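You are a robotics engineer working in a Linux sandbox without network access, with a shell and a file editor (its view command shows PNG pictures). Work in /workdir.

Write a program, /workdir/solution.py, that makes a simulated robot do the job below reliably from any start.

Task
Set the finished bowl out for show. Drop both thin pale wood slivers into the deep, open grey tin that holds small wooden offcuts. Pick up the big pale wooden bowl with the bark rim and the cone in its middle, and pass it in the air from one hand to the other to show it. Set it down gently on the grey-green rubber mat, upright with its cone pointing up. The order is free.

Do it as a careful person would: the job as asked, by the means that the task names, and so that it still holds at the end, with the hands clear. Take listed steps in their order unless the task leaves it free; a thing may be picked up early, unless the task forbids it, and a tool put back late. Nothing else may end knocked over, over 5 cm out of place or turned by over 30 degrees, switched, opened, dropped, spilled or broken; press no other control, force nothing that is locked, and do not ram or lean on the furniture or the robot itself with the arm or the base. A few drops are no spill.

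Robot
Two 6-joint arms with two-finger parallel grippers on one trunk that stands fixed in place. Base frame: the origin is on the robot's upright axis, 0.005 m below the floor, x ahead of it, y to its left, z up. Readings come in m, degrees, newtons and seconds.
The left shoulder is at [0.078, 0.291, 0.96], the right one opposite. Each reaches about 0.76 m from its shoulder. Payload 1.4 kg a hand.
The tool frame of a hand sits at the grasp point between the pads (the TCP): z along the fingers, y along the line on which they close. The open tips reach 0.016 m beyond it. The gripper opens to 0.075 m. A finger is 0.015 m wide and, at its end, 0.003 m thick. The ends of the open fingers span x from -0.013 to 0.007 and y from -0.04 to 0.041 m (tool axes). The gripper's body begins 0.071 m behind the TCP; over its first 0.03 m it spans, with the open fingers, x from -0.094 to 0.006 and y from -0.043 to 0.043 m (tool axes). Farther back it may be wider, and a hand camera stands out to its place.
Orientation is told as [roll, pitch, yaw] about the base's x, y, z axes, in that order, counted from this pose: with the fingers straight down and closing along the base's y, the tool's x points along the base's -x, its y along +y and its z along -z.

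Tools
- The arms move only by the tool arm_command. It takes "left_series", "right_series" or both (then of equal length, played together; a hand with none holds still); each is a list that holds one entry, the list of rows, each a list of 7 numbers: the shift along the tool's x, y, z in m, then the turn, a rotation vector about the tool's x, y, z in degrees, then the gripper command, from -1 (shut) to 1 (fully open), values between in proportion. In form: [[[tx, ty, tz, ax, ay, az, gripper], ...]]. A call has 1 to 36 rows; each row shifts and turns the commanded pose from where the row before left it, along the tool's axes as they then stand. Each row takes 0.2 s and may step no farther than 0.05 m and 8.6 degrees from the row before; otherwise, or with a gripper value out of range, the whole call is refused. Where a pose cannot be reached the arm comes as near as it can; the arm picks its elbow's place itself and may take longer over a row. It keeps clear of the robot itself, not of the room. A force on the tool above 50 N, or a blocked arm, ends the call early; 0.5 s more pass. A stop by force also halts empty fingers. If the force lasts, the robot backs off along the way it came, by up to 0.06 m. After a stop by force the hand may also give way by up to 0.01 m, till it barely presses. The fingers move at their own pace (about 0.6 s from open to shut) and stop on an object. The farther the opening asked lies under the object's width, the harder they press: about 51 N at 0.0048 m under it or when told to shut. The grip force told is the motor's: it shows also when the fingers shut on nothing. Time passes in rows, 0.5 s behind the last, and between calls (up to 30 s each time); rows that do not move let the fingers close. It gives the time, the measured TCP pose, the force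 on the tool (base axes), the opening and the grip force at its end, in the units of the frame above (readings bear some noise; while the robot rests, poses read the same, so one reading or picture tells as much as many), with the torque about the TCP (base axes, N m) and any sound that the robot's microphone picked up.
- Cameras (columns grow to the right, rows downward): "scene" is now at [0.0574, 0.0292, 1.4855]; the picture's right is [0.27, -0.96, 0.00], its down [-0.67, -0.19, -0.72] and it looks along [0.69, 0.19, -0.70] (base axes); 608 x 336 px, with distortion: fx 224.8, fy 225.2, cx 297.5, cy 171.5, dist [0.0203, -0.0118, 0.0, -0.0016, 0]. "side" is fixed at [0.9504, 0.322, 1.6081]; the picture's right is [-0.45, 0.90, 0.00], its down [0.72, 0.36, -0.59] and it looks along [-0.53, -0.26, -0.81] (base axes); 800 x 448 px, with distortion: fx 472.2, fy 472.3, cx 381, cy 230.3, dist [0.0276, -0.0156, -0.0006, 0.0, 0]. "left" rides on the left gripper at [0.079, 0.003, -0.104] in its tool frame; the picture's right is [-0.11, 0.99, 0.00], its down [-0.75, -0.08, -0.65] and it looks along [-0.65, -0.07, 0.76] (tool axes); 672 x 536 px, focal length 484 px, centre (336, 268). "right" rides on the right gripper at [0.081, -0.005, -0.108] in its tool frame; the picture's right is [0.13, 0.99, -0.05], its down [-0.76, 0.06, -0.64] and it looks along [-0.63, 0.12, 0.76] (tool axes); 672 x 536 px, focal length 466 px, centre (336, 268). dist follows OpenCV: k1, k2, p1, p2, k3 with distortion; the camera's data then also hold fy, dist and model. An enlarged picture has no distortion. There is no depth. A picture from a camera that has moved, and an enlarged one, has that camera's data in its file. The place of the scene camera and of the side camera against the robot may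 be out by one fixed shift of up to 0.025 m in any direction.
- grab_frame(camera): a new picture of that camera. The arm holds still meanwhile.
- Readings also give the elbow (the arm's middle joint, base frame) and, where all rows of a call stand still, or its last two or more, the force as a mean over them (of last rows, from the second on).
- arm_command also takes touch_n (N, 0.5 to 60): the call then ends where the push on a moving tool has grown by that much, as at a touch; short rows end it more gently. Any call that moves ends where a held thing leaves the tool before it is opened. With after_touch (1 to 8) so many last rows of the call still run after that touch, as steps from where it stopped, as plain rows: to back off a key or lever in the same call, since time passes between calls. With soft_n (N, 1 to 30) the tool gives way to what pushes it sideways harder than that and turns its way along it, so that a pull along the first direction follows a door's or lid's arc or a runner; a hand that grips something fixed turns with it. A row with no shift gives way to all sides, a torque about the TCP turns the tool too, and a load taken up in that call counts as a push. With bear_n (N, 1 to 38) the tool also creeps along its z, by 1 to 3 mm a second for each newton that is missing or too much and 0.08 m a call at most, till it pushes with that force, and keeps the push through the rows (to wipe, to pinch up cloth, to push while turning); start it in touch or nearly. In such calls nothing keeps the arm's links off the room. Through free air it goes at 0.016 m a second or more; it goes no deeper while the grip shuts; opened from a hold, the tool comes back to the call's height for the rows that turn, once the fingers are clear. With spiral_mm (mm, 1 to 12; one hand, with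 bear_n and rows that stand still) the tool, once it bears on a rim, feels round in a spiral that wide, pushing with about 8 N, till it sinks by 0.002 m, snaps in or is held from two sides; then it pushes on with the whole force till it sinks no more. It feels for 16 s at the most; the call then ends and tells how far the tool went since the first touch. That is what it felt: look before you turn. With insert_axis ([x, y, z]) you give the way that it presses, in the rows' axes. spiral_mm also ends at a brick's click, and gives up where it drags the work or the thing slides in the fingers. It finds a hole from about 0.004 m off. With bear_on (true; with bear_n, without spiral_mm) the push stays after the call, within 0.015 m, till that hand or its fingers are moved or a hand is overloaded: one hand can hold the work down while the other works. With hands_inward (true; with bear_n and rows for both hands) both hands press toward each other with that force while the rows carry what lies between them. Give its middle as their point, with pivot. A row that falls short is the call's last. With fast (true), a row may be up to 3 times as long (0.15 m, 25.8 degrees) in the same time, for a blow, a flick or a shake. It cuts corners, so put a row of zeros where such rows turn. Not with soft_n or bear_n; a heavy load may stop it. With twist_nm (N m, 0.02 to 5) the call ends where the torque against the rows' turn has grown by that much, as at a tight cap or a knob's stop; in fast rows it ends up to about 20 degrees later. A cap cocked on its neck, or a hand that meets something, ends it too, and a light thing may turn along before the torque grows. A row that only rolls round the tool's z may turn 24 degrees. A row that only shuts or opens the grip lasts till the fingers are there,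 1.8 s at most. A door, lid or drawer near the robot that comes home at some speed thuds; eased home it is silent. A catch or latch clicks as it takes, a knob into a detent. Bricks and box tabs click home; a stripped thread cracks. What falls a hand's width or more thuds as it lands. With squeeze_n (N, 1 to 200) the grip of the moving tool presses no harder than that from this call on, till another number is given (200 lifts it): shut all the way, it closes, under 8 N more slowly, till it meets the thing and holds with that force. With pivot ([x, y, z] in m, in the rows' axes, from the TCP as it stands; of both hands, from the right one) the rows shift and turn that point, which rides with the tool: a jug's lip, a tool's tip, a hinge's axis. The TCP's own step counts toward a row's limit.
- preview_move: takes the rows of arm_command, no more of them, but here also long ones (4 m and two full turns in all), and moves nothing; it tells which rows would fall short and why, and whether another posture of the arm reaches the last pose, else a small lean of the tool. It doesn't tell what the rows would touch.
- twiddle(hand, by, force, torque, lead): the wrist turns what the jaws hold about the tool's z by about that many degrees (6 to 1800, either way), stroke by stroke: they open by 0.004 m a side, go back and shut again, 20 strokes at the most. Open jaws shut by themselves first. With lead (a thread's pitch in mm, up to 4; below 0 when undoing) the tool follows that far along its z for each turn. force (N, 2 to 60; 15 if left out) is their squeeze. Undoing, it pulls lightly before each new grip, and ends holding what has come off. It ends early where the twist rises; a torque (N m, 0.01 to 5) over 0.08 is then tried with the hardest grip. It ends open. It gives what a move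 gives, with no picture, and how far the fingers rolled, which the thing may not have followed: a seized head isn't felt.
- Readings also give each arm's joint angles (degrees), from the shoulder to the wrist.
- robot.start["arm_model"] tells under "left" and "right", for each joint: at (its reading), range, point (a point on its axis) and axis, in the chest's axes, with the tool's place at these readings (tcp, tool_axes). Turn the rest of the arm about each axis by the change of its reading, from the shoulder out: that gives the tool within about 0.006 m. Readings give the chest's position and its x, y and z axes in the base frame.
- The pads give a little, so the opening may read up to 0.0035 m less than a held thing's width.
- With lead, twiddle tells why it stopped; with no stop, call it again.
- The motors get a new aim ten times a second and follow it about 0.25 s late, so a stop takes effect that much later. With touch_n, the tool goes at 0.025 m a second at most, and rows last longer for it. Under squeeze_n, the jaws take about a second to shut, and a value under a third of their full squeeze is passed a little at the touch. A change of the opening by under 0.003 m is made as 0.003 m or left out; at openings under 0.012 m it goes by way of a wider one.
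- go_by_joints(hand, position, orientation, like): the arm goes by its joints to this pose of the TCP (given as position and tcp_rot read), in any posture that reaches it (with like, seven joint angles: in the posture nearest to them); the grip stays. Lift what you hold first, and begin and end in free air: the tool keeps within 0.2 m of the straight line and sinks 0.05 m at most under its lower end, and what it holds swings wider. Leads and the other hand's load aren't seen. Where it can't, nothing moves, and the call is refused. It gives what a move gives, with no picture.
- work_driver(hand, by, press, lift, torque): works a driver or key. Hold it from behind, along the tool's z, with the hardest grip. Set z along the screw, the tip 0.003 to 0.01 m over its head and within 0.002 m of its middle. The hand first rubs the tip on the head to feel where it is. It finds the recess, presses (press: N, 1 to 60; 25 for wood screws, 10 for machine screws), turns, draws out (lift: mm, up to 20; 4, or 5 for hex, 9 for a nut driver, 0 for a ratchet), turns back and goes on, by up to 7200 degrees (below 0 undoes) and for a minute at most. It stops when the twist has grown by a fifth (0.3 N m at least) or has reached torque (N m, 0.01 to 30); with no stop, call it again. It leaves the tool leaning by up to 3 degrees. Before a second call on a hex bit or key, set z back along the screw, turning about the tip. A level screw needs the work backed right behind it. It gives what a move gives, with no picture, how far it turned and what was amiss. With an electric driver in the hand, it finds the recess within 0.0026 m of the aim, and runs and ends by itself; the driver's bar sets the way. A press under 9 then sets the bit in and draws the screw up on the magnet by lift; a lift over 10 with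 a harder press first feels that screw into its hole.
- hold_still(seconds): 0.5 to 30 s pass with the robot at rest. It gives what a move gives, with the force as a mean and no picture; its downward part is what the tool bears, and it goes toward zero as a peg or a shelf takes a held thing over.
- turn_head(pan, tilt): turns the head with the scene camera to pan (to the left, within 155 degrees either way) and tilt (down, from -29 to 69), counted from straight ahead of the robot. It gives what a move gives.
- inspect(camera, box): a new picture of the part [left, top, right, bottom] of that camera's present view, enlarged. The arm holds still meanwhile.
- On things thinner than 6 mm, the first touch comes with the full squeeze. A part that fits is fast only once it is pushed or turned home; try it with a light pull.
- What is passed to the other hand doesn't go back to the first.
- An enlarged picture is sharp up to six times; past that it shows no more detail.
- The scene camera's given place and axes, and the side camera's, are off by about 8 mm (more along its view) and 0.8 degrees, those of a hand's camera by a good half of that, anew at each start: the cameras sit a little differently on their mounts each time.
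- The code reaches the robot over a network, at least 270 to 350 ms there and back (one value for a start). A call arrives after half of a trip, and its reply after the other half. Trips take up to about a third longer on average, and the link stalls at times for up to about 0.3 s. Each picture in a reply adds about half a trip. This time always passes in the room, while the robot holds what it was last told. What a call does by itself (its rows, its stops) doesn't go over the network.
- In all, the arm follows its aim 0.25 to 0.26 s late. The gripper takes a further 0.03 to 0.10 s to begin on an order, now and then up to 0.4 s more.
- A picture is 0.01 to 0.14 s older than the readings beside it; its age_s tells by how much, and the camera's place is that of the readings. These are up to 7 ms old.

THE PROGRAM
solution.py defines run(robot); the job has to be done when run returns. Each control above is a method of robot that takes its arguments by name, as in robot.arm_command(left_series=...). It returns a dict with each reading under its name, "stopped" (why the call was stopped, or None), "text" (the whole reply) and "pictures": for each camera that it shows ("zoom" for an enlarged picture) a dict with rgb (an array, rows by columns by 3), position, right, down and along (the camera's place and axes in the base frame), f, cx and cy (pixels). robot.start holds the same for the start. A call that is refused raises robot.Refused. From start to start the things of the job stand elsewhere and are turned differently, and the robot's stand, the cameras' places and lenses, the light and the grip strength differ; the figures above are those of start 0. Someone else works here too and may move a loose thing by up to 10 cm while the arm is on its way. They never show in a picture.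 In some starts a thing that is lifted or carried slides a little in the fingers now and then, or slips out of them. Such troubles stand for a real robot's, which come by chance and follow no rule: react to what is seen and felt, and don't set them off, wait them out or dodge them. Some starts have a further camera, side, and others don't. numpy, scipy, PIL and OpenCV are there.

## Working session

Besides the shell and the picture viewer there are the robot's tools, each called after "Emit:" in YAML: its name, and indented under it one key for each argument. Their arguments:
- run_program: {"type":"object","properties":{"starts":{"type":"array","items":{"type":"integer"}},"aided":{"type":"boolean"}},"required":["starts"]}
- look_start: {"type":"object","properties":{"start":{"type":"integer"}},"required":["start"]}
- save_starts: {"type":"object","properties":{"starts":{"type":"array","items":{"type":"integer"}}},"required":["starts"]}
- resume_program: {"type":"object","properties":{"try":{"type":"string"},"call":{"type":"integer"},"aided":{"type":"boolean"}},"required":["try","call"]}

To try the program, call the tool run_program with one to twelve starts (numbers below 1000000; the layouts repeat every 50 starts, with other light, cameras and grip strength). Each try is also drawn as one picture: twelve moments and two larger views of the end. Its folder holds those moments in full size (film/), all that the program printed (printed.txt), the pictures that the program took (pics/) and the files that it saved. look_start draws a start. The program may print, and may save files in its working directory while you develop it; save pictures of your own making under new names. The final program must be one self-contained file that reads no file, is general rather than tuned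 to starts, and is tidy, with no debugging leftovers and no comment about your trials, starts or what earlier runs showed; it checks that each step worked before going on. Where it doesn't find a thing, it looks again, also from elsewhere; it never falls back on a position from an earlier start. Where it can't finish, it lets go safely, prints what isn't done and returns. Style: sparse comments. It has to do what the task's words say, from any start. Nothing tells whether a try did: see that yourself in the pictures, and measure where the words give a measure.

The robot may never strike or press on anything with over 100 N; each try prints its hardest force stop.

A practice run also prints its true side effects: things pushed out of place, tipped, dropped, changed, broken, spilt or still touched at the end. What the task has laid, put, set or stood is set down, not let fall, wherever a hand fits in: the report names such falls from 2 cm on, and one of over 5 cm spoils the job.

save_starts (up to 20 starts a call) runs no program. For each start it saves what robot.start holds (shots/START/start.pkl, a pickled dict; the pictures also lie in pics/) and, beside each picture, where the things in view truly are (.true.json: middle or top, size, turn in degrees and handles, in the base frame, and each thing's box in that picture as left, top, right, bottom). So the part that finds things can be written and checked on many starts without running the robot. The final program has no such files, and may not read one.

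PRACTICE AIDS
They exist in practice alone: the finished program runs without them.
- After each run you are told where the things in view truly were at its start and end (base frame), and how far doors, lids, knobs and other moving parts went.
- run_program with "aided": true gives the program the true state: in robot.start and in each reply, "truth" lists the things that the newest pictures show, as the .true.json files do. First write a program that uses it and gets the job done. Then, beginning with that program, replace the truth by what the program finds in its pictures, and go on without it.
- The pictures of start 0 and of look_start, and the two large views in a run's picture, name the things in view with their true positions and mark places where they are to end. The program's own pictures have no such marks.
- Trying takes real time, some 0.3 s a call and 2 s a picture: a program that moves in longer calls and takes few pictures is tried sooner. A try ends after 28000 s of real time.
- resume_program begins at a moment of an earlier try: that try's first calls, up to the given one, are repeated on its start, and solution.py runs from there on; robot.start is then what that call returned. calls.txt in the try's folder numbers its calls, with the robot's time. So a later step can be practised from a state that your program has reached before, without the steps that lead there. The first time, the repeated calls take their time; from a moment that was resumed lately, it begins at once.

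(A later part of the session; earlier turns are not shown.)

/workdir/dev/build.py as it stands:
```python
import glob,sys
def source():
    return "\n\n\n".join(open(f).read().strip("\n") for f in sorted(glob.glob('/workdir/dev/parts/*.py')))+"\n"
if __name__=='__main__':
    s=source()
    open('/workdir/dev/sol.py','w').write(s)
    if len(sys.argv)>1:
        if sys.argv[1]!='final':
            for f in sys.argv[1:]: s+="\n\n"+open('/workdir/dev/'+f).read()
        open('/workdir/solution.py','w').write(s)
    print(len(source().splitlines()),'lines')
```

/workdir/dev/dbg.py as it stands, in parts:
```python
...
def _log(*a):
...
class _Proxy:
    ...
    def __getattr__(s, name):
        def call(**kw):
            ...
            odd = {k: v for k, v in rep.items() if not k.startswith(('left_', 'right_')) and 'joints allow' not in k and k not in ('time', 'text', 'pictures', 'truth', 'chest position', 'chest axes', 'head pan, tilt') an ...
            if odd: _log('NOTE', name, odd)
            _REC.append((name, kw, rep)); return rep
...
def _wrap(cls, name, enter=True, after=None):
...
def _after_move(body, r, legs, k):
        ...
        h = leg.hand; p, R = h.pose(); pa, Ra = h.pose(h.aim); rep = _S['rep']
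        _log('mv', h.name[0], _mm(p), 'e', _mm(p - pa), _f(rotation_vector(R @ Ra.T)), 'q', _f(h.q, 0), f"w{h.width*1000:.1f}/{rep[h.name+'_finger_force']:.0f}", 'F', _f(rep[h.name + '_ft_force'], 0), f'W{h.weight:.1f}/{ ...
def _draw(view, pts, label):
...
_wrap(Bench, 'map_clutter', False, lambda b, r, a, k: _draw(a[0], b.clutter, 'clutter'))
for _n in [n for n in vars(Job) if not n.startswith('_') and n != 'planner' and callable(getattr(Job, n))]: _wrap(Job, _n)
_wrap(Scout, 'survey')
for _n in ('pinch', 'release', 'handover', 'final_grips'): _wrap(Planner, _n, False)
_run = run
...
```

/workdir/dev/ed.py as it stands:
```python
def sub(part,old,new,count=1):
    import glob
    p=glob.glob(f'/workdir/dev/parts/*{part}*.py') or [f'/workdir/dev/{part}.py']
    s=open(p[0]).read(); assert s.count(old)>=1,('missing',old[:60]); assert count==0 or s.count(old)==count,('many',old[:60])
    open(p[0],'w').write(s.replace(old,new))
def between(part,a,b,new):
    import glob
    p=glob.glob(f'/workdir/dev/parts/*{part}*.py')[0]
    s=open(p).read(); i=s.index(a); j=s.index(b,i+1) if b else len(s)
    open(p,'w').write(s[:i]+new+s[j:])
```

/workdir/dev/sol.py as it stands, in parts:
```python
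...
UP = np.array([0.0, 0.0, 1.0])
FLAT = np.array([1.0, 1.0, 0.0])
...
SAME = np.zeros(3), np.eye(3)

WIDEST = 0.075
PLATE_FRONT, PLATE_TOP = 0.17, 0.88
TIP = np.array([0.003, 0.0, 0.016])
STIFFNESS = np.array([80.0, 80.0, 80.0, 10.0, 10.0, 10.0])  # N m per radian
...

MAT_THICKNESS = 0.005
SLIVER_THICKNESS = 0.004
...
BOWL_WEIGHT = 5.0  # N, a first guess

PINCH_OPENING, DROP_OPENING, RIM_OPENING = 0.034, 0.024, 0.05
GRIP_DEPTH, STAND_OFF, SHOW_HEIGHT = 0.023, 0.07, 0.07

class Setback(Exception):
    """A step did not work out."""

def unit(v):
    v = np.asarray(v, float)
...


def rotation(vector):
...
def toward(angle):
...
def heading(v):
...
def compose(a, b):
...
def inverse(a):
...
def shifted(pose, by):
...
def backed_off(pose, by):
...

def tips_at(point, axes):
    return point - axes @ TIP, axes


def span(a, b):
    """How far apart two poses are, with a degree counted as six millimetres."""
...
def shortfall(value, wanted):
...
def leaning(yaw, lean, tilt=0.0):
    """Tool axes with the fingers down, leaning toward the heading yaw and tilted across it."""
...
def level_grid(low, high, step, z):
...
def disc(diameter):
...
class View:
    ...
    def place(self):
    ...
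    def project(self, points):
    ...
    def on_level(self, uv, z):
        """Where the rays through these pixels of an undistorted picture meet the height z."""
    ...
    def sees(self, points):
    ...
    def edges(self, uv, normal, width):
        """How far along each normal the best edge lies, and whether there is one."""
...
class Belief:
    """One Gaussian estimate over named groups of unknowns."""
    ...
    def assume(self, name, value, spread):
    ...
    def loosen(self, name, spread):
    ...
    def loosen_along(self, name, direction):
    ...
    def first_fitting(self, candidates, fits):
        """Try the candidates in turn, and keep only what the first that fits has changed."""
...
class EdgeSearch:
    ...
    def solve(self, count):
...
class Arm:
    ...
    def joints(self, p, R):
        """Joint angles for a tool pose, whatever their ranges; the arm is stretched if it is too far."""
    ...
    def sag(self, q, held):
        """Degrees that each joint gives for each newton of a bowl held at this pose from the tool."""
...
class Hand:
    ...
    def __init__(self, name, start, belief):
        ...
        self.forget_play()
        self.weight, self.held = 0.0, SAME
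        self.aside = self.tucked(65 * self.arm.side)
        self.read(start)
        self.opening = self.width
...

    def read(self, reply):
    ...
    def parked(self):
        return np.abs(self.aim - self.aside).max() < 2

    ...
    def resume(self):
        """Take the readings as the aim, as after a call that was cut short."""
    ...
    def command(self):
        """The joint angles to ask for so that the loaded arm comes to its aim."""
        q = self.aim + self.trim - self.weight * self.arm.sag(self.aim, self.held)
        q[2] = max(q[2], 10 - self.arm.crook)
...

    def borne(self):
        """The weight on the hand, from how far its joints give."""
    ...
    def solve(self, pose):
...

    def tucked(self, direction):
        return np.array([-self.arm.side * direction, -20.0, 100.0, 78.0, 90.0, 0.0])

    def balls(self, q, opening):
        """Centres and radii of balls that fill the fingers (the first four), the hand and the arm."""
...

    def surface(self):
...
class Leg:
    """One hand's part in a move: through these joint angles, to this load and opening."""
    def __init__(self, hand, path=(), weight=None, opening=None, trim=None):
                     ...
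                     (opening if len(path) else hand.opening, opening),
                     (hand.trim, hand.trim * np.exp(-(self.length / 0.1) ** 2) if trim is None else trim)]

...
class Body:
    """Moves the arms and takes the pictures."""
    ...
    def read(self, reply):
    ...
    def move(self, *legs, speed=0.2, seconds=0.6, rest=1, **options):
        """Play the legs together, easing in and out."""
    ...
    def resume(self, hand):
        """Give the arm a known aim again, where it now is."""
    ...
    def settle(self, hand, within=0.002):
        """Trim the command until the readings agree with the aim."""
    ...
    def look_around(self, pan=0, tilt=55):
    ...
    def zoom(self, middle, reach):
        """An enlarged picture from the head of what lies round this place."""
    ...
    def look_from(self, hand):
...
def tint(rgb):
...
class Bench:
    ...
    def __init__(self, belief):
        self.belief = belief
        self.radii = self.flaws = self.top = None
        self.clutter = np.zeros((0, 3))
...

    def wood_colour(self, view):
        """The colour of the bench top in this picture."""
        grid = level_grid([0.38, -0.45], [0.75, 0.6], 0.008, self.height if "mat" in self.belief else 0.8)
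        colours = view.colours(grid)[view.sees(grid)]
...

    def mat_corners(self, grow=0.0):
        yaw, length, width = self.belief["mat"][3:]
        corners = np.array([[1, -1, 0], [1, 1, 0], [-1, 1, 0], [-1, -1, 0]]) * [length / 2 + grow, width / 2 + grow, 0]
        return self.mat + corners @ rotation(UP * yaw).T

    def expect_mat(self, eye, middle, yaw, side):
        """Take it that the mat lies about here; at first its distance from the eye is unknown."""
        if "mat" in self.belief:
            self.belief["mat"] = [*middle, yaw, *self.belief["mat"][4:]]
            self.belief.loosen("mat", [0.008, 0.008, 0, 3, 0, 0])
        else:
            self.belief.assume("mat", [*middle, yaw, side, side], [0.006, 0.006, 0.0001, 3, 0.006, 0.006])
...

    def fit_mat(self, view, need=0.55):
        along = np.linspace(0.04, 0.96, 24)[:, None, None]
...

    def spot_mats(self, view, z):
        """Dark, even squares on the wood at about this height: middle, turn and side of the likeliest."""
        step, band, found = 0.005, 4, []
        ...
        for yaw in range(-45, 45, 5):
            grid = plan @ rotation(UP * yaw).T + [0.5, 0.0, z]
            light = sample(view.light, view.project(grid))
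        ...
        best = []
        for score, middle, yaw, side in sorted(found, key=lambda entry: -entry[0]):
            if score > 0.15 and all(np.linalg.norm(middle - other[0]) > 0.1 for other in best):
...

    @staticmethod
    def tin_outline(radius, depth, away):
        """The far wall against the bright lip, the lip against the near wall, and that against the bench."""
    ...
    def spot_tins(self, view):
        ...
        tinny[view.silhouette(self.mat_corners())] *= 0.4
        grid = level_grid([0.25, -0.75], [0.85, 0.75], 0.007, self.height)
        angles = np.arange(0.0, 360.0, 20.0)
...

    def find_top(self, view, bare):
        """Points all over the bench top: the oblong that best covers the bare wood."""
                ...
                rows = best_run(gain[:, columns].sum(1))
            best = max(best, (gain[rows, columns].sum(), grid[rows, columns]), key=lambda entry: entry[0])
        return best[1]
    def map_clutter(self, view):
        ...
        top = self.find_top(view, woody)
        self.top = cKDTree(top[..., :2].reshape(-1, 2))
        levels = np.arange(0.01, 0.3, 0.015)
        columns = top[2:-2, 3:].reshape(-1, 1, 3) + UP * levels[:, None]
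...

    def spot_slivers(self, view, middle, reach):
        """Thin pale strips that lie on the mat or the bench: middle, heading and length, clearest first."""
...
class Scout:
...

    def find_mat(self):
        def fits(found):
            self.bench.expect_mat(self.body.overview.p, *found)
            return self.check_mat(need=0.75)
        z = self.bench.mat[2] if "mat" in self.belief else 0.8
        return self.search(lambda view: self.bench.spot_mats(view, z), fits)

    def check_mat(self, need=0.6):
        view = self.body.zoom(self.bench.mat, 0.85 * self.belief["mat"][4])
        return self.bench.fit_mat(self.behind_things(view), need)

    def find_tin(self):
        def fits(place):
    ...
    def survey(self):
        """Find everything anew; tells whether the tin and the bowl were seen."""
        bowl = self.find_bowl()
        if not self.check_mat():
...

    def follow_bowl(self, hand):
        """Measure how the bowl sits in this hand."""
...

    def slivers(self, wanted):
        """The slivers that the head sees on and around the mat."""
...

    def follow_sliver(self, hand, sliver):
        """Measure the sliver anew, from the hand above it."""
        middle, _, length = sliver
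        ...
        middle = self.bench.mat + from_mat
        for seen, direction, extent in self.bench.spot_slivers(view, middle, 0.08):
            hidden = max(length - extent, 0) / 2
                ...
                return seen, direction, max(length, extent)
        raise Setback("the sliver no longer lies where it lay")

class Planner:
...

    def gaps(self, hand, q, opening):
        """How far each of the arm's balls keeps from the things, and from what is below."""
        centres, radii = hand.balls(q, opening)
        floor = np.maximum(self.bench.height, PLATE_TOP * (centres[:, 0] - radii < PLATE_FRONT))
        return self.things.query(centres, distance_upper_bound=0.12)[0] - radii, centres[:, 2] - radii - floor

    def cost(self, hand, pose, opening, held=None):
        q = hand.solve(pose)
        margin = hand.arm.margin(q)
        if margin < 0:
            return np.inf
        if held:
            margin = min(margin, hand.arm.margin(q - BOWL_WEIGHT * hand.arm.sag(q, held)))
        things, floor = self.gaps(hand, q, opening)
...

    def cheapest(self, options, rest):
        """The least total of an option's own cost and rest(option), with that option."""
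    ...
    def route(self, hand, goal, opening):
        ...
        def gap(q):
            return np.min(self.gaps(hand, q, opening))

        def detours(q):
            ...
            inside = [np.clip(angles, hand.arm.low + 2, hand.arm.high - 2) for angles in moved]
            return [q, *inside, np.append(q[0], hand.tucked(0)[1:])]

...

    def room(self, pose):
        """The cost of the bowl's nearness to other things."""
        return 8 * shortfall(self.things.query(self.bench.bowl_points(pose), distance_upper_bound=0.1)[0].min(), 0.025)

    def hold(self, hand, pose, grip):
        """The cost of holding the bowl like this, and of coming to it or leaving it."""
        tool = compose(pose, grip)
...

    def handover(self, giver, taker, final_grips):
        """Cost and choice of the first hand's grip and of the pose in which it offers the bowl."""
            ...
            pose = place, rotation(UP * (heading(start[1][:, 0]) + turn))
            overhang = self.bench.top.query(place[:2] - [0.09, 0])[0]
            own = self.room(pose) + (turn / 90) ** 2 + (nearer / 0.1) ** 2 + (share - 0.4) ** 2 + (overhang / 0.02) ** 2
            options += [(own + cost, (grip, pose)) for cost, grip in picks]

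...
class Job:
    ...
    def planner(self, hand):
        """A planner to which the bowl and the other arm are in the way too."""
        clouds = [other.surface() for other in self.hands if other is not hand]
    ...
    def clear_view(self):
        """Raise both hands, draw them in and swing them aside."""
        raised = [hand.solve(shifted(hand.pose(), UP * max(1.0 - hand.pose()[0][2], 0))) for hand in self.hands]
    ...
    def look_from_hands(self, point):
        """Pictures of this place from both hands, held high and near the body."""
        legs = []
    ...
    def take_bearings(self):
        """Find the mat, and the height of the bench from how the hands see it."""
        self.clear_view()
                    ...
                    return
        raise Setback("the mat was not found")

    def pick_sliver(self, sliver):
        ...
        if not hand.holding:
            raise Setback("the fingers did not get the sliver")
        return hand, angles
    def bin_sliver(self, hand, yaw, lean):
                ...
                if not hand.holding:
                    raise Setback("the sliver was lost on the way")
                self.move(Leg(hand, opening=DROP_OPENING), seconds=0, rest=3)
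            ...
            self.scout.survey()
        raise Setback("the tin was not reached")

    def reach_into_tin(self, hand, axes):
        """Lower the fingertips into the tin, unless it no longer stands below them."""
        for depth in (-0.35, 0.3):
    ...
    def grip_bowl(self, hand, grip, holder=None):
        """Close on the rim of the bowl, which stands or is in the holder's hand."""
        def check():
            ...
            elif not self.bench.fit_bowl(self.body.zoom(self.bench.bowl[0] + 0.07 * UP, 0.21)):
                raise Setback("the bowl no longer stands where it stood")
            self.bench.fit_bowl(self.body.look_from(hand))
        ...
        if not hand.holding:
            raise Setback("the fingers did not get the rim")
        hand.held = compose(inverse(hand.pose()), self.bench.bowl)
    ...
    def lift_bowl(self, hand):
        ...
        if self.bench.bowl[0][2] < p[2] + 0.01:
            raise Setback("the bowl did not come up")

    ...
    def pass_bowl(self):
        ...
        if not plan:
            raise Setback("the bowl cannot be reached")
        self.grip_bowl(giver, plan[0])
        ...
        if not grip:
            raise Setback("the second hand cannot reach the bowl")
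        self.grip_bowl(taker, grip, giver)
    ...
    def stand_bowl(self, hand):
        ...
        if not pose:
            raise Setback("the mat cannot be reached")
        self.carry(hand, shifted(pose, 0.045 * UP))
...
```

View /tmp/m.png

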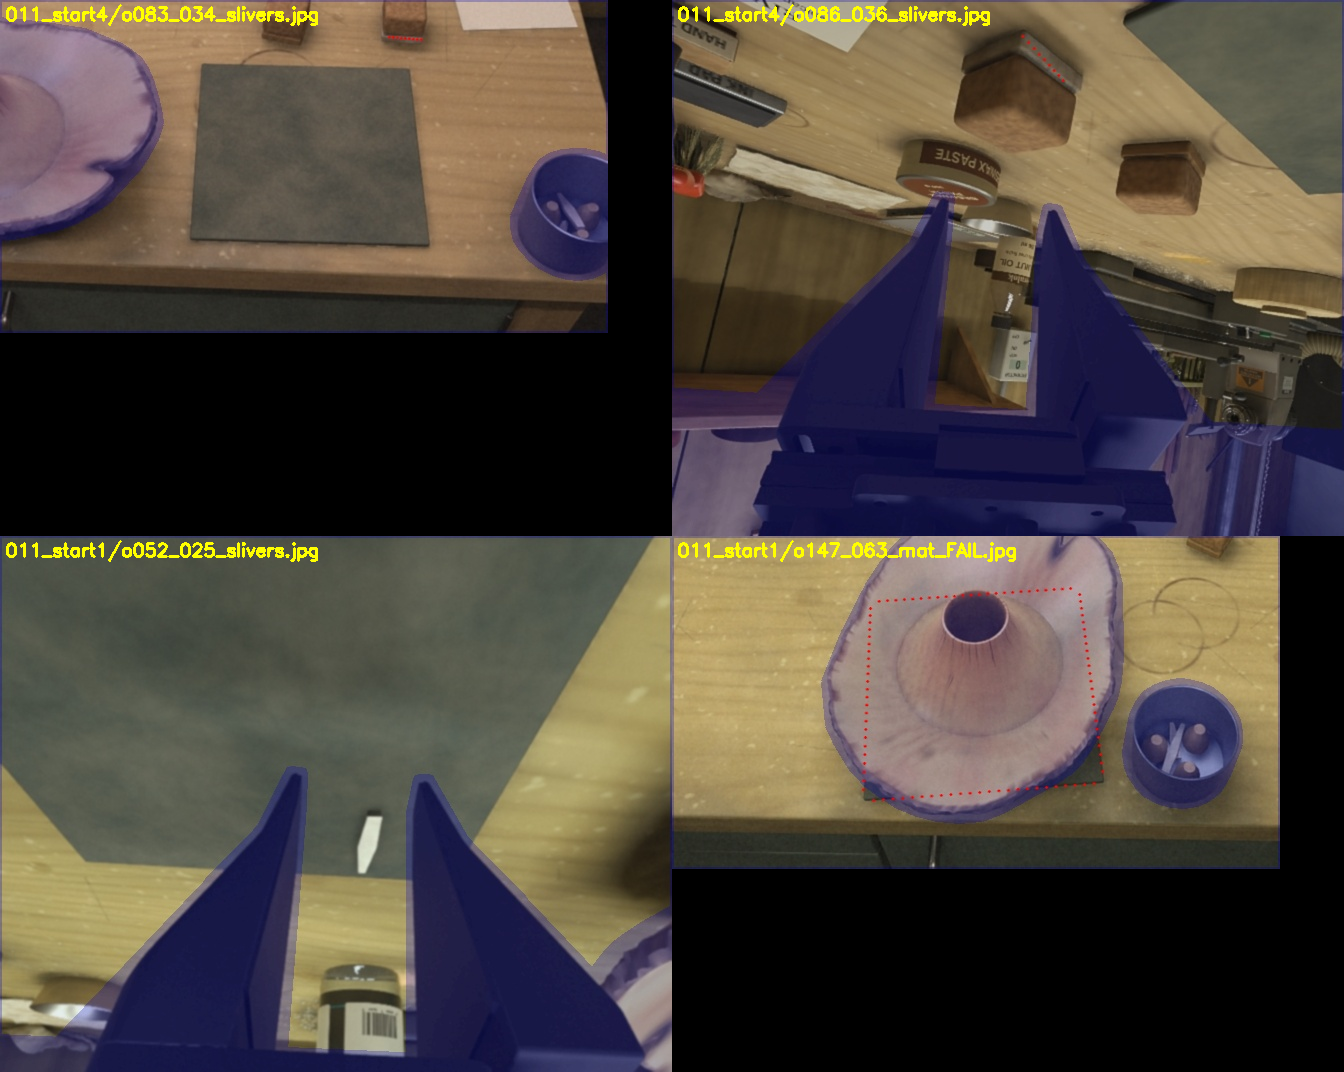

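```bash
cd /workdir/dev; python - <<'E'
from ed import *
sub('body',"np.exp(-(self.length / 0.1) ** 2)","np.exp(-(self.length / 0.05) ** 2)")
# mat
between('bench','    def expect_mat(','    def fit_mat(','''    def expect_mat(self, eye, middle, yaw, side):
        """Take it that the mat lies about here, at a distance from the eye that is yet to be found."""
        self.belief.assume("mat", [*middle, yaw, side, side], [0.006, 0.006, 0.0001, 3, 0.006, 0.006])
        self.belief.loosen_along("mat", np.array([*(middle - eye), 0, side, side]) * 0.08)

''')
sub('bench','''    @staticmethod
    def tin_outline(''','''    def track_mat(self, view):
        """Follow the mat by as much of it as shows; tells whether it has been moved."""
        step, wood, found = 0.003, self.wood_colour(view), []
        _, _, _, yaw, length, width = self.belief["mat"]
        plan = level_grid([-0.3, -0.3], [0.3, 0.3], step, 0.0)
        distance = np.linalg.norm(plan, axis=-1)
        for turn in range(-30, 31, 5):
            grid = self.mat + plan @ rotation(UP * (yaw + turn)).T
            colours = view.colours(grid)
            rubber = (tint(colours)[..., 0] < tint(wood)[0] - 0.22) & (colours[..., 0] < 0.85 * wood[0])
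            counts = view.sees(grid) & self.on_top(grid, 0.03)
            area = cv2.blur((2.0 * rubber - 1) * counts, (int(length / step) | 1, int(width / step) | 1)) * length * width
            score = area - 0.002 * distance - 1e-5 * abs(turn) - (distance > 0.15)
            if turn == 0:
                unmoved = area[distance < 0.008].max()
            found.append((score.max(), grid[np.unravel_index(score.argmax(), score.shape)], yaw + turn))
        score, middle, yaw = max(found, key=lambda entry: entry[0])
        moved = score > unmoved + 0.0006
        if moved:
            self.belief["mat"] = [*middle, yaw, length, width]
            self.belief.loosen("mat", [0.008, 0.008, 0, 4, 0, 0])
        self.fit_mat(view)
        return moved

    @staticmethod
    def tin_outline(''')
sub('bench','''    def find_top(self''','''    def on_top(self, points, margin):
        """Whether these points lie over the bench top, at least so far from its edges."""
        corner, axes, size = self.top
        inward = (points - corner) @ axes.T
        return ((inward > margin) & (inward < size - margin)).all(-1)

    def find_top(self''')
sub('bench','''        self.top = cKDTree(top[..., :2].reshape(-1, 2))
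''','''        sides = np.array([top[0, -1], top[-1, 0]]) - top[0, 0]
        self.top, self.eye = (top[0, 0], unit(sides), np.linalg.norm(sides, axis=1)), view.p
''')
sub('bench',"self.radii = self.flaws = self.top = None","self.radii = self.flaws = self.top = self.eye = None")
sub('bench','''    def mat_corners(self''','''    def on_mat(self, point, grow=0.0):
        yaw, length, width = self.belief["mat"][3:]
        return (np.abs((point - self.mat) @ rotation(UP * yaw))[:2] < [length / 2 + grow, width / 2 + grow]).all()

    def mat_corners(self''')
sub('bench','''    def mat_corners(self, grow=0.0):''','''    def mat_corners(self):''')
sub('bench',"* [length / 2 + grow, width / 2 + grow, 0]","* [length / 2, width / 2, 0]")
between('bench','    def spot_slivers(',None,'''    def spot_slivers(self, view, middle, reach, shaded=False):
        """Thin pale strips that lie on the mat or the bench: middle, heading and length, clearest first."""
        grid = level_grid(middle[:2] - reach, middle[:2] + reach, 0.001, self.mat[2] + SLIVER_THICKNESS)
        rgb, wood = view.colours(grid), self.wood_colour(view)
        pale = np.log(rgb.min(-1) + 8)
        rise = pale - cv2.morphologyEx(pale, cv2.MORPH_OPEN, disc(21))
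        mask = (rise > np.maximum(0.55 * cv2.dilate(rise, disc(9)), 0.2)) & view.sees(grid)
        labels, _ = ndimage.label(ndimage.binary_opening(mask, np.ones((2, 2))))
        found = []
        for label, box in enumerate(ndimage.find_objects(labels), 1):
            box = tuple(slice(max(s.start - 9, 0), s.stop + 9) for s in box)
            blob = labels[box] == label
            if not 90 < blob.sum() < 1100:
                continue
            centre = grid[box][blob].mean(0)
            spreads, axes = np.linalg.eigh(np.cov(grid[box][blob][:, :2].T))
            width, length = np.sqrt(13 * np.abs(spreads))
            colour = np.median(rgb[box][blob], 0)
            border = ndimage.binary_dilation(blob, iterations=8) & ~ndimage.binary_dilation(blob, iterations=4)
            clearness = np.median(pale[box][blob]) - np.percentile(pale[box][border], 80)
            slender = 0.022 < length < 0.09 and width < min(0.016, length / 2.2)
            white = tint(colour)[0] < tint(wood)[0] - 0.15 and clearness > 0.17
            bright = shaded or self.on_mat(centre) or colour[1] > 1.05 * wood[1]
            if slender and white and bright and self.on_top(centre, 0):
                if not self.on_mat(centre):
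                    centre = view.on_level(view.project(centre), self.height + SLIVER_THICKNESS)
                found.append((clearness, centre, heading(axes[:, 1]), length))
        return [entry[1:] for entry in sorted(found, key=lambda entry: -entry[0])]
''')
between('scout','    def find_mat(','    def find_tin(','''    def find_mat(self):
        def fits(found):
            self.bench.expect_mat(self.body.overview.p, *found)
            return self.bench.fit_mat(self.body.zoom(found[0], 0.85 * found[2]), need=0.75)
        return self.search(self.bench.spot_mats, fits)

    def mat_moved(self):
        return self.bench.track_mat(self.behind_things(self.body.zoom(self.bench.mat, 0.27)))

''')
between('scout','        bowl = self.find_bowl()','    def follow_bowl(','''        tin, bowl = self.find_tin(), self.find_bowl()
        self.bench.map_clutter(self.body.look_around())
        if self.mat_moved():
            self.bench.map_clutter(self.body.overview)
        return tin, bowl

''')
sub('bench','''    def spot_mats(self, view, z):
        """Dark, even squares on the wood at about this height: middle, turn and side of the likeliest."""''','''    def spot_mats(self, view):
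        """Dark, even squares on wood, as if at a usual bench height: middle, turn and side of the likeliest."""''')
sub('bench',"+ [0.5, 0.0, z]","+ [0.5, 0.0, USUAL_HEIGHT]")
sub('bench',''', self.height if "mat" in self.belief else 0.8)''',", self.height)")
sub('head',"MAT_THICKNESS = 0.005","USUAL_HEIGHT = 0.8\nMAT_THICKNESS = 0.005")
between('scout','    def follow_bowl(','    def slivers(','''    def bowl_in_place(self, spreads=(None,)):
        """Whether the head finds the bowl where it is expected; None if the arms hide it."""
        def fits(spread):
            if spread:
                self.bench.expect_bowl(pose, *spread)
            return self.bench.fit_bowl(view, need=0.65)
        pose = self.bench.bowl
        view = self.body.zoom(pose[0] + 0.07 * UP, 0.22)
        if view.sees(self.bench.bowl_points(pose)).mean() > 0.4:
            return self.belief.first_fitting(spreads, fits)
        return None

    def follow_bowl(self, hand):
        """Measure how the bowl sits in this hand."""
        if not hand.holding:
            raise Setback("the bowl has slipped out")
        self.bench.expect_bowl(compose(hand.pose(), hand.held), 0.006, 2.5)
        if self.bowl_in_place([None, (0.012, 7), (0.025, 12)]) is False:
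            raise Setback("the bowl does not sit in the hand as it did")
        hand.held = compose(inverse(hand.pose()), self.bench.bowl)

''')
sub('scout',"self.bench.spot_slivers(view, middle, 0.08):","self.bench.spot_slivers(view, middle, 0.08, shaded=True):")
sub('scout','''    def follow_sliver(self, hand, sliver):
        """Measure the sliver anew, from the hand above it."""''','''    def follow_sliver(self, hand, sliver, trusted):
        """Measure the sliver anew from the hand above it; a trusted one need not show."""''')
sub('scout','''        raise Setback("the sliver no longer lies where it lay")''','''        if not trusted:
            raise Setback("the sliver no longer lies where it lay")
        return middle, *sliver[1:]''')
# planner
sub('planner','''    def gaps(self, hand, q, opening):
        """How far each of the arm's balls keeps from the things, and from what is below."""
        centres, radii = hand.balls(q, opening)
''','''    def gaps(self, centres, radii):
        """How far each of these balls keeps from the things, and from what is below."""
''')
between('planner','        if held:\n','    def cheapest(','''        centres, radii = hand.balls(q, opening)
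        things, floor = self.gaps(centres, radii)
        cost = (2 * shortfall(things[:4].min(), 0.015) + 8 * shortfall(things[4:].min(), 0.035)
                + 6 * shortfall(floor[4:].min(), 0.02))
        if held:
            margin = min(margin, hand.arm.margin(q - BOWL_WEIGHT * hand.arm.sag(q, held)))
            sight = unit(compose(pose, held)[0] + 0.1 * UP - self.bench.eye)
            cost += shortfall((np.linalg.norm(np.cross(centres - self.bench.eye, sight), axis=1) - radii).min(), 0.06)
        return cost + 4 * shortfall(margin, 10)

''')
sub('planner',"np.min(self.gaps(hand, q, opening))","np.min(self.gaps(*hand.balls(q, opening)))")
sub('planner','''            overhang = self.bench.top.query(place[:2] - [0.09, 0])[0]
            own = self.room(pose) + (turn / 90) ** 2 + (nearer / 0.1) ** 2 + (share - 0.4) ** 2 + (overhang / 0.02) ** 2
''','''            own = self.room(pose) + (turn / 90) ** 2 + (nearer / 0.1) ** 2 + (share - 0.4) ** 2
''')
between('planner','    def room(','    def hold(','''    def room(self, pose):
        """The cost of the bowl's nearness to other things and to the bench's edge."""
        gap = self.things.query(self.bench.bowl_points(pose), distance_upper_bound=0.1)[0].min()
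        return 8 * shortfall(gap, 0.025) + sum(not self.bench.on_top(pose[0], far) for far in (0.06, 0.08, 0.1)) ** 2

''')
sub('planner','''    def handover(self''','''    def aside(self, hand, point):
        """Cost and choice of a grip, and of a place for the bowl that leaves this point free."""
        p, R = self.bench.bowl
        picks = [(drawback + self.hold(hand, (p, R), grip), grip) for grip, drawback in self.bench.rim_grips()]
        options = []
        for far, angle in itertools.product((0.06, 0.1, 0.14), range(0, 360, 30)):
            pose = p + far * toward(angle), R
            own = self.room(pose) + 100 * shortfall(np.linalg.norm(pose[0] - point), 0.25) + 50 * max(pose[0][0] - p[0], 0)
            options += [(own + cost + far, (grip, pose)) for cost, grip in picks]
        return self.cheapest(options, lambda option: self.hold(hand, option[1], option[0]))

    def handover(self''')
E
cat > parts/70_job.py <<'E'
class Job:
    """The steps of the job, each checked and started over if it fails."""

    def __init__(self, robot):
        self.belief = Belief()
        self.body, self.bench = Body(robot, self.belief), Bench(self.belief)
        self.scout = Scout(self.body, self.bench)
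        self.hands, self.move = self.body.hands, self.body.move
        self.binned, self.lying, self.pinched = 0, [], None
        self.receiver, self.standing = None, False

    def planner(self, hand):
        """A planner to which the bowl and the other arm are in the way too."""
        clouds = [other.surface() for other in self.hands if other is not hand]
        if "bowl" in self.belief:
            clouds.append(self.bench.bowl_points(self.bench.bowl))
        return Planner(self.bench, *clouds)

    def straight(self, hand, pose, speed=0.06, **leg):
        self.move(Leg(hand, hand.line(pose), **leg), speed=speed)

    def travel(self, hand, pose, opening, speed=0.2):
        goal = np.clip(hand.solve(pose), hand.arm.low + 1, hand.arm.high - 1)
        if hand.parked:
            self.move(Leg(hand, [tucked(goal[0])], opening=opening))
        self.move(Leg(hand, self.planner(hand).route(hand, goal, opening), opening=opening), speed=speed)

    def park(self, hand):
        self.move(Leg(hand, [*self.planner(hand).route(hand, tucked(hand.aim[0]), hand.opening), PARKED]))

    def withdraw(self, hand):
        line = hand.line(backed_off(hand.pose(hand.aim), STAND_OFF))
        self.move(Leg(hand, list(itertools.takewhile(lambda q: hand.arm.margin(q) > -1, line))), speed=0.06)
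        self.park(hand)

    def clear_view(self):
        """Raise both hands, draw them in and swing them aside."""
        legs = []
        for hand in self.hands:
            raised = hand.solve(shifted(hand.pose(), UP * max(1.0 - hand.pose()[0][2], 0)))
            legs.append(Leg(hand, [np.clip(raised, hand.arm.low, hand.arm.high), tucked(raised[0] / 2), PARKED]))
        self.move(*legs)

    def look_from_hands(self, point):
        """Pictures of this place from both hands, held high and near the body."""
        legs = []
        for hand in self.hands:
            way = point - hand.arm.foot
            yaw = np.clip(heading(way), -50, 50)
            lean = np.degrees(np.arctan2(np.hypot(way[0], way[1]) - 0.17, 0.14 - way[2])) - 32
            q = hand.arm.joints(hand.arm.foot + 0.26 * toward(yaw) + 0.08 * UP, leaning(yaw, max(lean, 15)))
            legs.append(Leg(hand, [tucked(q[0]), q], opening=WIDEST))
        self.move(*legs, rest=2)
        views = [self.scout.behind_things(self.body.look_from(hand)) for hand in self.hands]
        self.move(*[Leg(hand, [tucked(hand.aim[0]), PARKED]) for hand in self.hands])
        return views

    def take_bearings(self):
        """Find the mat, and the height of the bench from how the hands see it."""
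        self.clear_view()
        for aside in (0.0, 0.08, -0.08):
            if self.scout.find_mat():
                views = self.look_from_hands(self.bench.mat + [0, aside, 0])
                if sum(self.bench.fit_mat(view) for view in views):
                    return
        raise Setback("the mat was not found")

    def find_slivers(self):
        found = self.scout.slivers(2 - self.binned)
        for point in (self.bench.mat, self.bench.tin):
            if not found and self.binned < 2:
                for view in self.look_from_hands(point):
                    self.bench.fit_mat(view)
                    found = found or self.bench.spot_slivers(view, point, 0.22)
        return found

    def plan_pinch(self, sliver):
        """Cost, hand and angles of the best way to take this sliver to the tin."""
        plans = [(np.inf, None, None)]
        for hand in self.hands:
            planner = self.planner(hand)
            cost, angles = planner.pinch(hand, sliver)
            if angles:
                plans.append((cost + planner.release(hand, *angles[:2])[0], hand, angles))
        return min(plans, key=first)

    def pick_sliver(self, hand, sliver, axes, trusted):
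        self.travel(hand, backed_off(tips_at(sliver[0] + 0.04 * UP, axes), 0.05), PINCH_OPENING)
        for height, opening in ((0.03, PINCH_OPENING), (0.006, NARROW_OPENING)):
            sliver = self.scout.follow_sliver(hand, sliver, trusted)
            self.straight(hand, tips_at(sliver[0] + height * UP, axes), opening=opening)
            self.body.settle(hand, max(height / 4, 0.0025))
        middle = self.scout.follow_sliver(hand, sliver, trusted)[0]
        self.belief.loosen("mat", [0.005, 0.005, 0, 2, 0, 0])
        for depth in (0.012, 0.018, 0.024):
            self.straight(hand, tips_at(middle - depth * UP, axes), speed=0.025)
            if hand.pose()[0][2] - hand.pose(hand.aim)[0][2] > 0.006:
                break
        self.pinched, hand.held = tips_at(middle, axes), None
        self.move(Leg(hand, opening=0), seconds=0, rest=5, squeeze_n=28)
        self.straight(hand, shifted(self.pinched, 0.05 * UP))
        if not hand.holding:
            raise Setback("the fingers did not get the sliver")

    def reach_into_tin(self, hand, axes):
        """Lower the fingertips into the tin, unless it no longer stands below them."""
        for depth, within in ((-0.35, 0.004), (0.3, 0.008)):
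            if not hand.holding:
                raise Setback("the sliver was lost on the way")
            if not self.bench.fit_tin(self.body.look_from(hand)):
                return False
            self.straight(hand, tips_at(self.bench.tin - depth * self.belief["tin"][3] * UP, axes))
            self.body.settle(hand, within)
        return True

    def bin_sliver(self, hand, yaw, lean):
        for _ in range(3):
            angles = self.planner(hand).release(hand, yaw, lean)[1]
            if not angles:
                break
            axes = leaning(*angles)
            self.travel(hand, tips_at(self.bench.tin + 0.045 * UP, axes), 0, speed=0.12)
            if self.reach_into_tin(hand, axes):
                self.move(Leg(hand, opening=NARROW_OPENING), seconds=0, rest=3)
                self.binned += 1
                self.straight(hand, tips_at(self.bench.tin + 0.045 * UP, axes))
                return
            self.park(hand)
            self.scout.survey()
        raise Setback("the tin was not reached")

    def clear_slivers(self):
        tried, uncovered = [], False
        for _ in range(10):
            tin, bowl = self.scout.survey()
            if not tin:
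                raise Setback("the tin was not found")
            self.lying = self.find_slivers()
            plans = [(*self.plan_pinch(sliver), sliver) for sliver in self.lying[:max(2 - self.binned, 1)]]
            cost, hand, angles, sliver = min(plans, key=first, default=(np.inf, None, None, None))
            try:
                if cost > 12 and bowl and not uncovered and (sliver or self.binned < 2):
                    uncovered = True
                    self.uncover(sliver[0] if sliver else (self.bench.mat + self.bench.bowl[0]) / 2)
                elif hand:
                    trusted = any(np.linalg.norm(sliver[0] - place) < 0.008 for place in tried)
                    tried.append(sliver[0])
                    self.pick_sliver(hand, sliver, leaning(*angles), trusted)
                    self.bin_sliver(hand, *angles[:2])
                    self.park(hand)
                else:
                    return
            except Setback as setback:
                self.recover(setback)

    def bowl_hands(self):
        """The hand that picks the bowl up, and the one that sets it on the mat."""
        return self.hands if self.bench.bowl[0][1] > self.bench.mat[1] - 0.15 else self.hands[::-1]

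    def uncover(self, point):
        """Stand the bowl a little way off, if it overhangs this place."""
        if np.linalg.norm(point - self.bench.bowl[0]) > self.bench.radii.max() + 0.06:
            return
        hand = self.bowl_hands()[0]
        plan = Planner(self.bench).aside(hand, point)[1]
        if plan:
            self.pick_bowl(hand, plan[0])
            self.carry(hand, shifted(plan[1], CARRY_HEIGHT * UP))
            self.set_down(hand, plan[1])
            self.withdraw(hand)

    def grip_bowl(self, hand, grip, holder=None):
        """Close on the rim of the bowl, which stands or is in the holder's hand."""
        planner, ready = self.planner(hand), backed_off(compose(self.bench.bowl, grip), STAND_OFF)
        outlooks = [((0.08 - up) * 50, shifted(ready, up * UP)) for up in (0, 0.02, 0.04, 0.06, 0.08)]
        outlook = planner.cheapest(outlooks, lambda pose: planner.cost(hand, pose, RIM_OPENING))[1]
        self.travel(hand, outlook or ready, RIM_OPENING)
        for distance in (STAND_OFF, 0):
            if holder:
                self.scout.follow_bowl(holder)
            elif self.scout.bowl_in_place() is False:
                raise Setback("the bowl no longer stands where it stood")
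            self.bench.fit_bowl(self.body.look_from(hand))
            self.straight(hand, backed_off(compose(self.bench.bowl, grip), distance))
            self.body.settle(hand, 0.003)
        hand.held = compose(inverse(hand.pose()), self.bench.bowl)
        self.move(Leg(hand, opening=0), seconds=0.8, rest=3, squeeze_n=200)
        if not hand.holding:
            raise Setback("the fingers did not get the rim")
        hand.held = compose(inverse(hand.pose()), self.bench.bowl)

    def carry(self, hand, pose, speed=0.09, **leg):
        self.move(Leg(hand, hand.line(pose, hand.held), **leg), speed=speed, seconds=1.0, rest=2)
        self.scout.follow_bowl(hand)

    def pick_bowl(self, hand, grip):
        self.grip_bowl(hand, grip)
        lifted = shifted(self.bench.below(self.bench.bowl), CARRY_HEIGHT * UP)
        self.carry(hand, lifted, speed=0.02, weight=BOWL_WEIGHT)
        self.carry(hand, lifted, weight=np.clip(hand.borne(), 2, 12))
        if self.bench.bowl[0][2] < self.bench.mat[2] + 0.01:
            raise Setback("the bowl did not come up")

    def release_bowl(self, hand):
        """Let go slowly, once the other hand has taken the weight if it holds the bowl too."""
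        for other in self.hands:
            if other is not hand and other.holding:
                self.move(Leg(hand, weight=0), Leg(other, weight=hand.weight + other.weight), seconds=1.6)
        self.move(Leg(hand, opening=RIM_OPENING), seconds=1.6, rest=2)

    def set_down(self, hand, pose, looking=True):
        near = shifted(pose, 0.012 * UP)
        if looking:
            self.carry(hand, near, speed=0.03)
        else:
            self.move(Leg(hand, hand.line(near, hand.held)), speed=0.02)
        self.move(Leg(hand, hand.line(pose, hand.held), weight=0), seconds=3.5)
        self.bench.expect_bowl(pose, 0.005, 1)
        self.release_bowl(hand)

    def pass_bowl(self):
        planner, (giver, taker) = Planner(self.bench), self.bowl_hands()
        final_grips = planner.final_grips(taker)
        plan = planner.handover(giver, taker, final_grips)[1]
        if not plan:
            raise Setback("the bowl cannot be reached")
        self.pick_bowl(giver, plan[0])
        self.carry(giver, plan[1])
        if span(self.bench.bowl, plan[1]) > 0.012:
            self.carry(giver, plan[1])
        grip = planner.grip(taker, self.bench.bowl, final_grips, inverse(giver.held))[1]
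        if not grip:
            raise Setback("the second hand cannot reach the bowl")
        self.grip_bowl(taker, grip, giver)
        self.release_bowl(giver)
        if taker.holding:
            self.receiver = taker
        self.withdraw(giver)
        self.scout.follow_bowl(taker)

    def retake_bowl(self):
        planner = Planner(self.bench)
        grip = planner.grip(self.receiver, self.bench.bowl, planner.final_grips(self.receiver))[1]
        if not grip:
            raise Setback("the bowl cannot be reached")
        self.pick_bowl(self.receiver, grip)

    def stand_bowl(self, hand):
        planner = Planner(self.bench)
        self.scout.mat_moved()
        for _ in range(3):
            pose = planner.stand(hand, inverse(hand.held), planner.stands(), heading(self.bench.bowl[1][:, 0]))[1]
            if not pose:
                raise Setback("the mat cannot be reached")
            self.carry(hand, shifted(pose, CARRY_HEIGHT * UP))
            if not self.scout.mat_moved():
                break
        self.set_down(hand, pose)
        self.withdraw(hand)

    def show_bowl(self):
        for tries_left in range(6, -1, -1):
            if not self.scout.survey()[1]:
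                raise Setback("the bowl was not found standing")
            p, R = self.bench.bowl
            self.standing = np.linalg.norm(p - self.bench.mat) < 0.05 and R[2, 2] > np.cos(np.radians(4))
            if self.standing and self.receiver or not tries_left:
                return
            self.standing = False
            try:
                if self.receiver:
                    self.retake_bowl()
                else:
                    self.pass_bowl()
                self.stand_bowl(self.receiver)
            except Setback as setback:
                self.recover(setback)

    def let_go(self, hand):
        """Put down what the hand holds, and draw it back."""
        if hand.holding and not hand.held:
            self.travel(hand, shifted(self.pinched, 0.05 * UP), 0)
            self.straight(hand, self.pinched)
            self.move(Leg(hand, opening=NARROW_OPENING))
        elif hand.holding and hand.weight and not all(other.holding for other in self.hands):
            self.set_down(hand, self.bench.below(compose(hand.pose(), hand.held)), looking=False)
        elif hand.holding:
            self.release_bowl(hand)
        elif hand.weight:
            self.body.resume(hand)
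        if not hand.parked:
            self.withdraw(hand)

    def recover(self, setback):
        print(f"Setback: {setback}.")
        for hand in sorted(self.hands, key=lambda hand: (hand.holding, hand.weight)) * 3:
            try:
                self.let_go(hand)
            except Setback as further:
                print(f"Setback: {further}.")

    def not_done(self):
        checks = [(self.lying, "a sliver still lies outside the tin"),
                  (not self.lying and self.binned < 2, f"only {self.binned} of the two slivers were seen into the tin"),
                  (not self.receiver, "the bowl was not passed to the other hand"),
                  (not self.standing, "the bowl does not stand on the mat")]
        return [text for failed, text in checks if failed]


def run(robot):
    job = Job(robot)
    try:
        job.take_bearings()
        job.clear_slivers()
        job.show_bowl()
    except Setback as setback:
        job.recover(setback)
    print(f"Not done: {'; '.join(job.not_done())}." if job.not_done() else "Done.")
E
python - <<'E'
from ed import *
import re,glob
for p in glob.glob('parts/*.py'):
    s=open(p).read().replace("key=lambda entry: entry[0]","key=first").replace("key=lambda entry: -entry[0]","key=first, reverse=True").replace("DROP_OPENING","NARROW_OPENING"); open(p,'w').write(s)
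sub('head','def unit(v):','def first(entry):\n    return entry[0]\n\n\ndef unit(v):')
sub('head','def tips_at(','''def tucked(swing):
    """Joint angles of an arm that is drawn in, with its first joint at this angle."""
    return np.append(swing, PARKED[1:])


def tips_at(''')
sub('head','WIDEST = 0.075\n','WIDEST = 0.075\nPARKED = np.array([-65.0, -20.0, 100.0, 78.0, 90.0, 0.0])\n')
sub('head',"GRIP_DEPTH, STAND_OFF, SHOW_HEIGHT = 0.023, 0.07, 0.07","GRIP_DEPTH, STAND_OFF = 0.023, 0.07\nCARRY_HEIGHT, SHOW_HEIGHT = 0.05, 0.07")
sub('arm','''        self.weight, self.held = 0.0, SAME
        self.aside = self.tucked(65 * self.arm.side)
''','''        self.weight, self.held = 0.0, None
''')
sub('arm',"self.aim - self.aside","self.aim - PARKED")
between('arm','    def tucked(','    def balls(','')
sub('arm',"q = self.aim + self.trim - self.weight * self.arm.sag(self.aim, self.held)","q = self.aim + self.trim - (self.weight and self.weight * self.arm.sag(self.aim, self.held))")
sub('planner',"np.append(q[0], hand.tucked(0)[1:])","tucked(q[0])")
sub('bench','''    def wood_colour(self''','''    def below(self, pose):
        """The pose in which the bowl would stand right below this one."""
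        z = self.mat[2] if self.on_mat(pose[0], grow=0.02) else self.height
        return pose[0] * FLAT + z * UP, rotation(UP * heading(pose[1][:, 0]))

    def wood_colour(self''')
sub('dbg',"if h.held is not SAME and h.opening == 0","if h.held and h.opening == 0")
sub('dbg',"n != 'planner'","n not in ('planner', 'straight', 'bowl_hands', 'not_done', 'plan_pinch')")
sub('dbg',"for _n in ('pinch', 'release', 'handover', 'final_grips')","_wrap(Job, 'plan_pinch', False); _wrap(Bench, 'track_mat', False, lambda b, r, a, k: r and _log('MAT MOVED'))\nfor _n in ('handover', 'aside')")
sub('dbg',"if odd: _log('NOTE', name, odd)","if odd: _log('NOTE', name, odd.get('stopped') or odd)")
E
python build.py dbg.py
cat > summ.py <<'E'
import sys,re,glob
for pat in sys.argv[1:]:
  for d in sorted(glob.glob(f'/workdir/runs/{pat}*'),key=lambda d:[int(x) for x in re.findall(r'\d+',d)]):
    L=open(d+'/out.txt').read().splitlines(); out=[]
    num=lambda s:[float(x) for x in s.split()]
    pc=[re.search(r'-> \((.*?),(\w+),(.*?)\) ',l).groups() for l in L if 'plan_pinch ->' in l]
    hc=[re.search(r'-> \((.*?),',l).group(1) for l in L if 'handover ->' in l]
    F=[num(re.search(r'F \[(.*?)\]',l).group(1)) for l in L if ' mv ' in l]
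    E=[num(re.search(r' e \[(.*?)\]',l).group(1)) for l in L if ' mv ' in l]
    sh={k:min([float(m.group(1)) for l in L for m in [re.search(f'fit {k} '+r'(\d\.\d\d)',l)] if m] or [9]) for k in('bowl scene','tin scene','tin right')}
    tilt=max([int(m.group(1)) for l in L for m in [re.search(r'tilt (\d+)',l)] if m] or [-1])
    print(d.split('/')[-1],'pinch',' '.join(f'{c}{h[0]}' for c,h,a in pc),'hand',*hc,'F%.0f'%max(sum(x*x for x in f)**.5 for f in F),'e%.0f'%max(sum(x*x for x in f)**.5 for f in E),'sh',*sh.values(),'tilt',tilt)
    for l in L:
        if re.search('FAILED|NOTE|REFUSED|recover|MOVED|uncover|Error',l) and 'fingers FAILED' not in l: print('     ',re.sub(' +',' ',l)[:130])
E
```

```text
1582 lines
```

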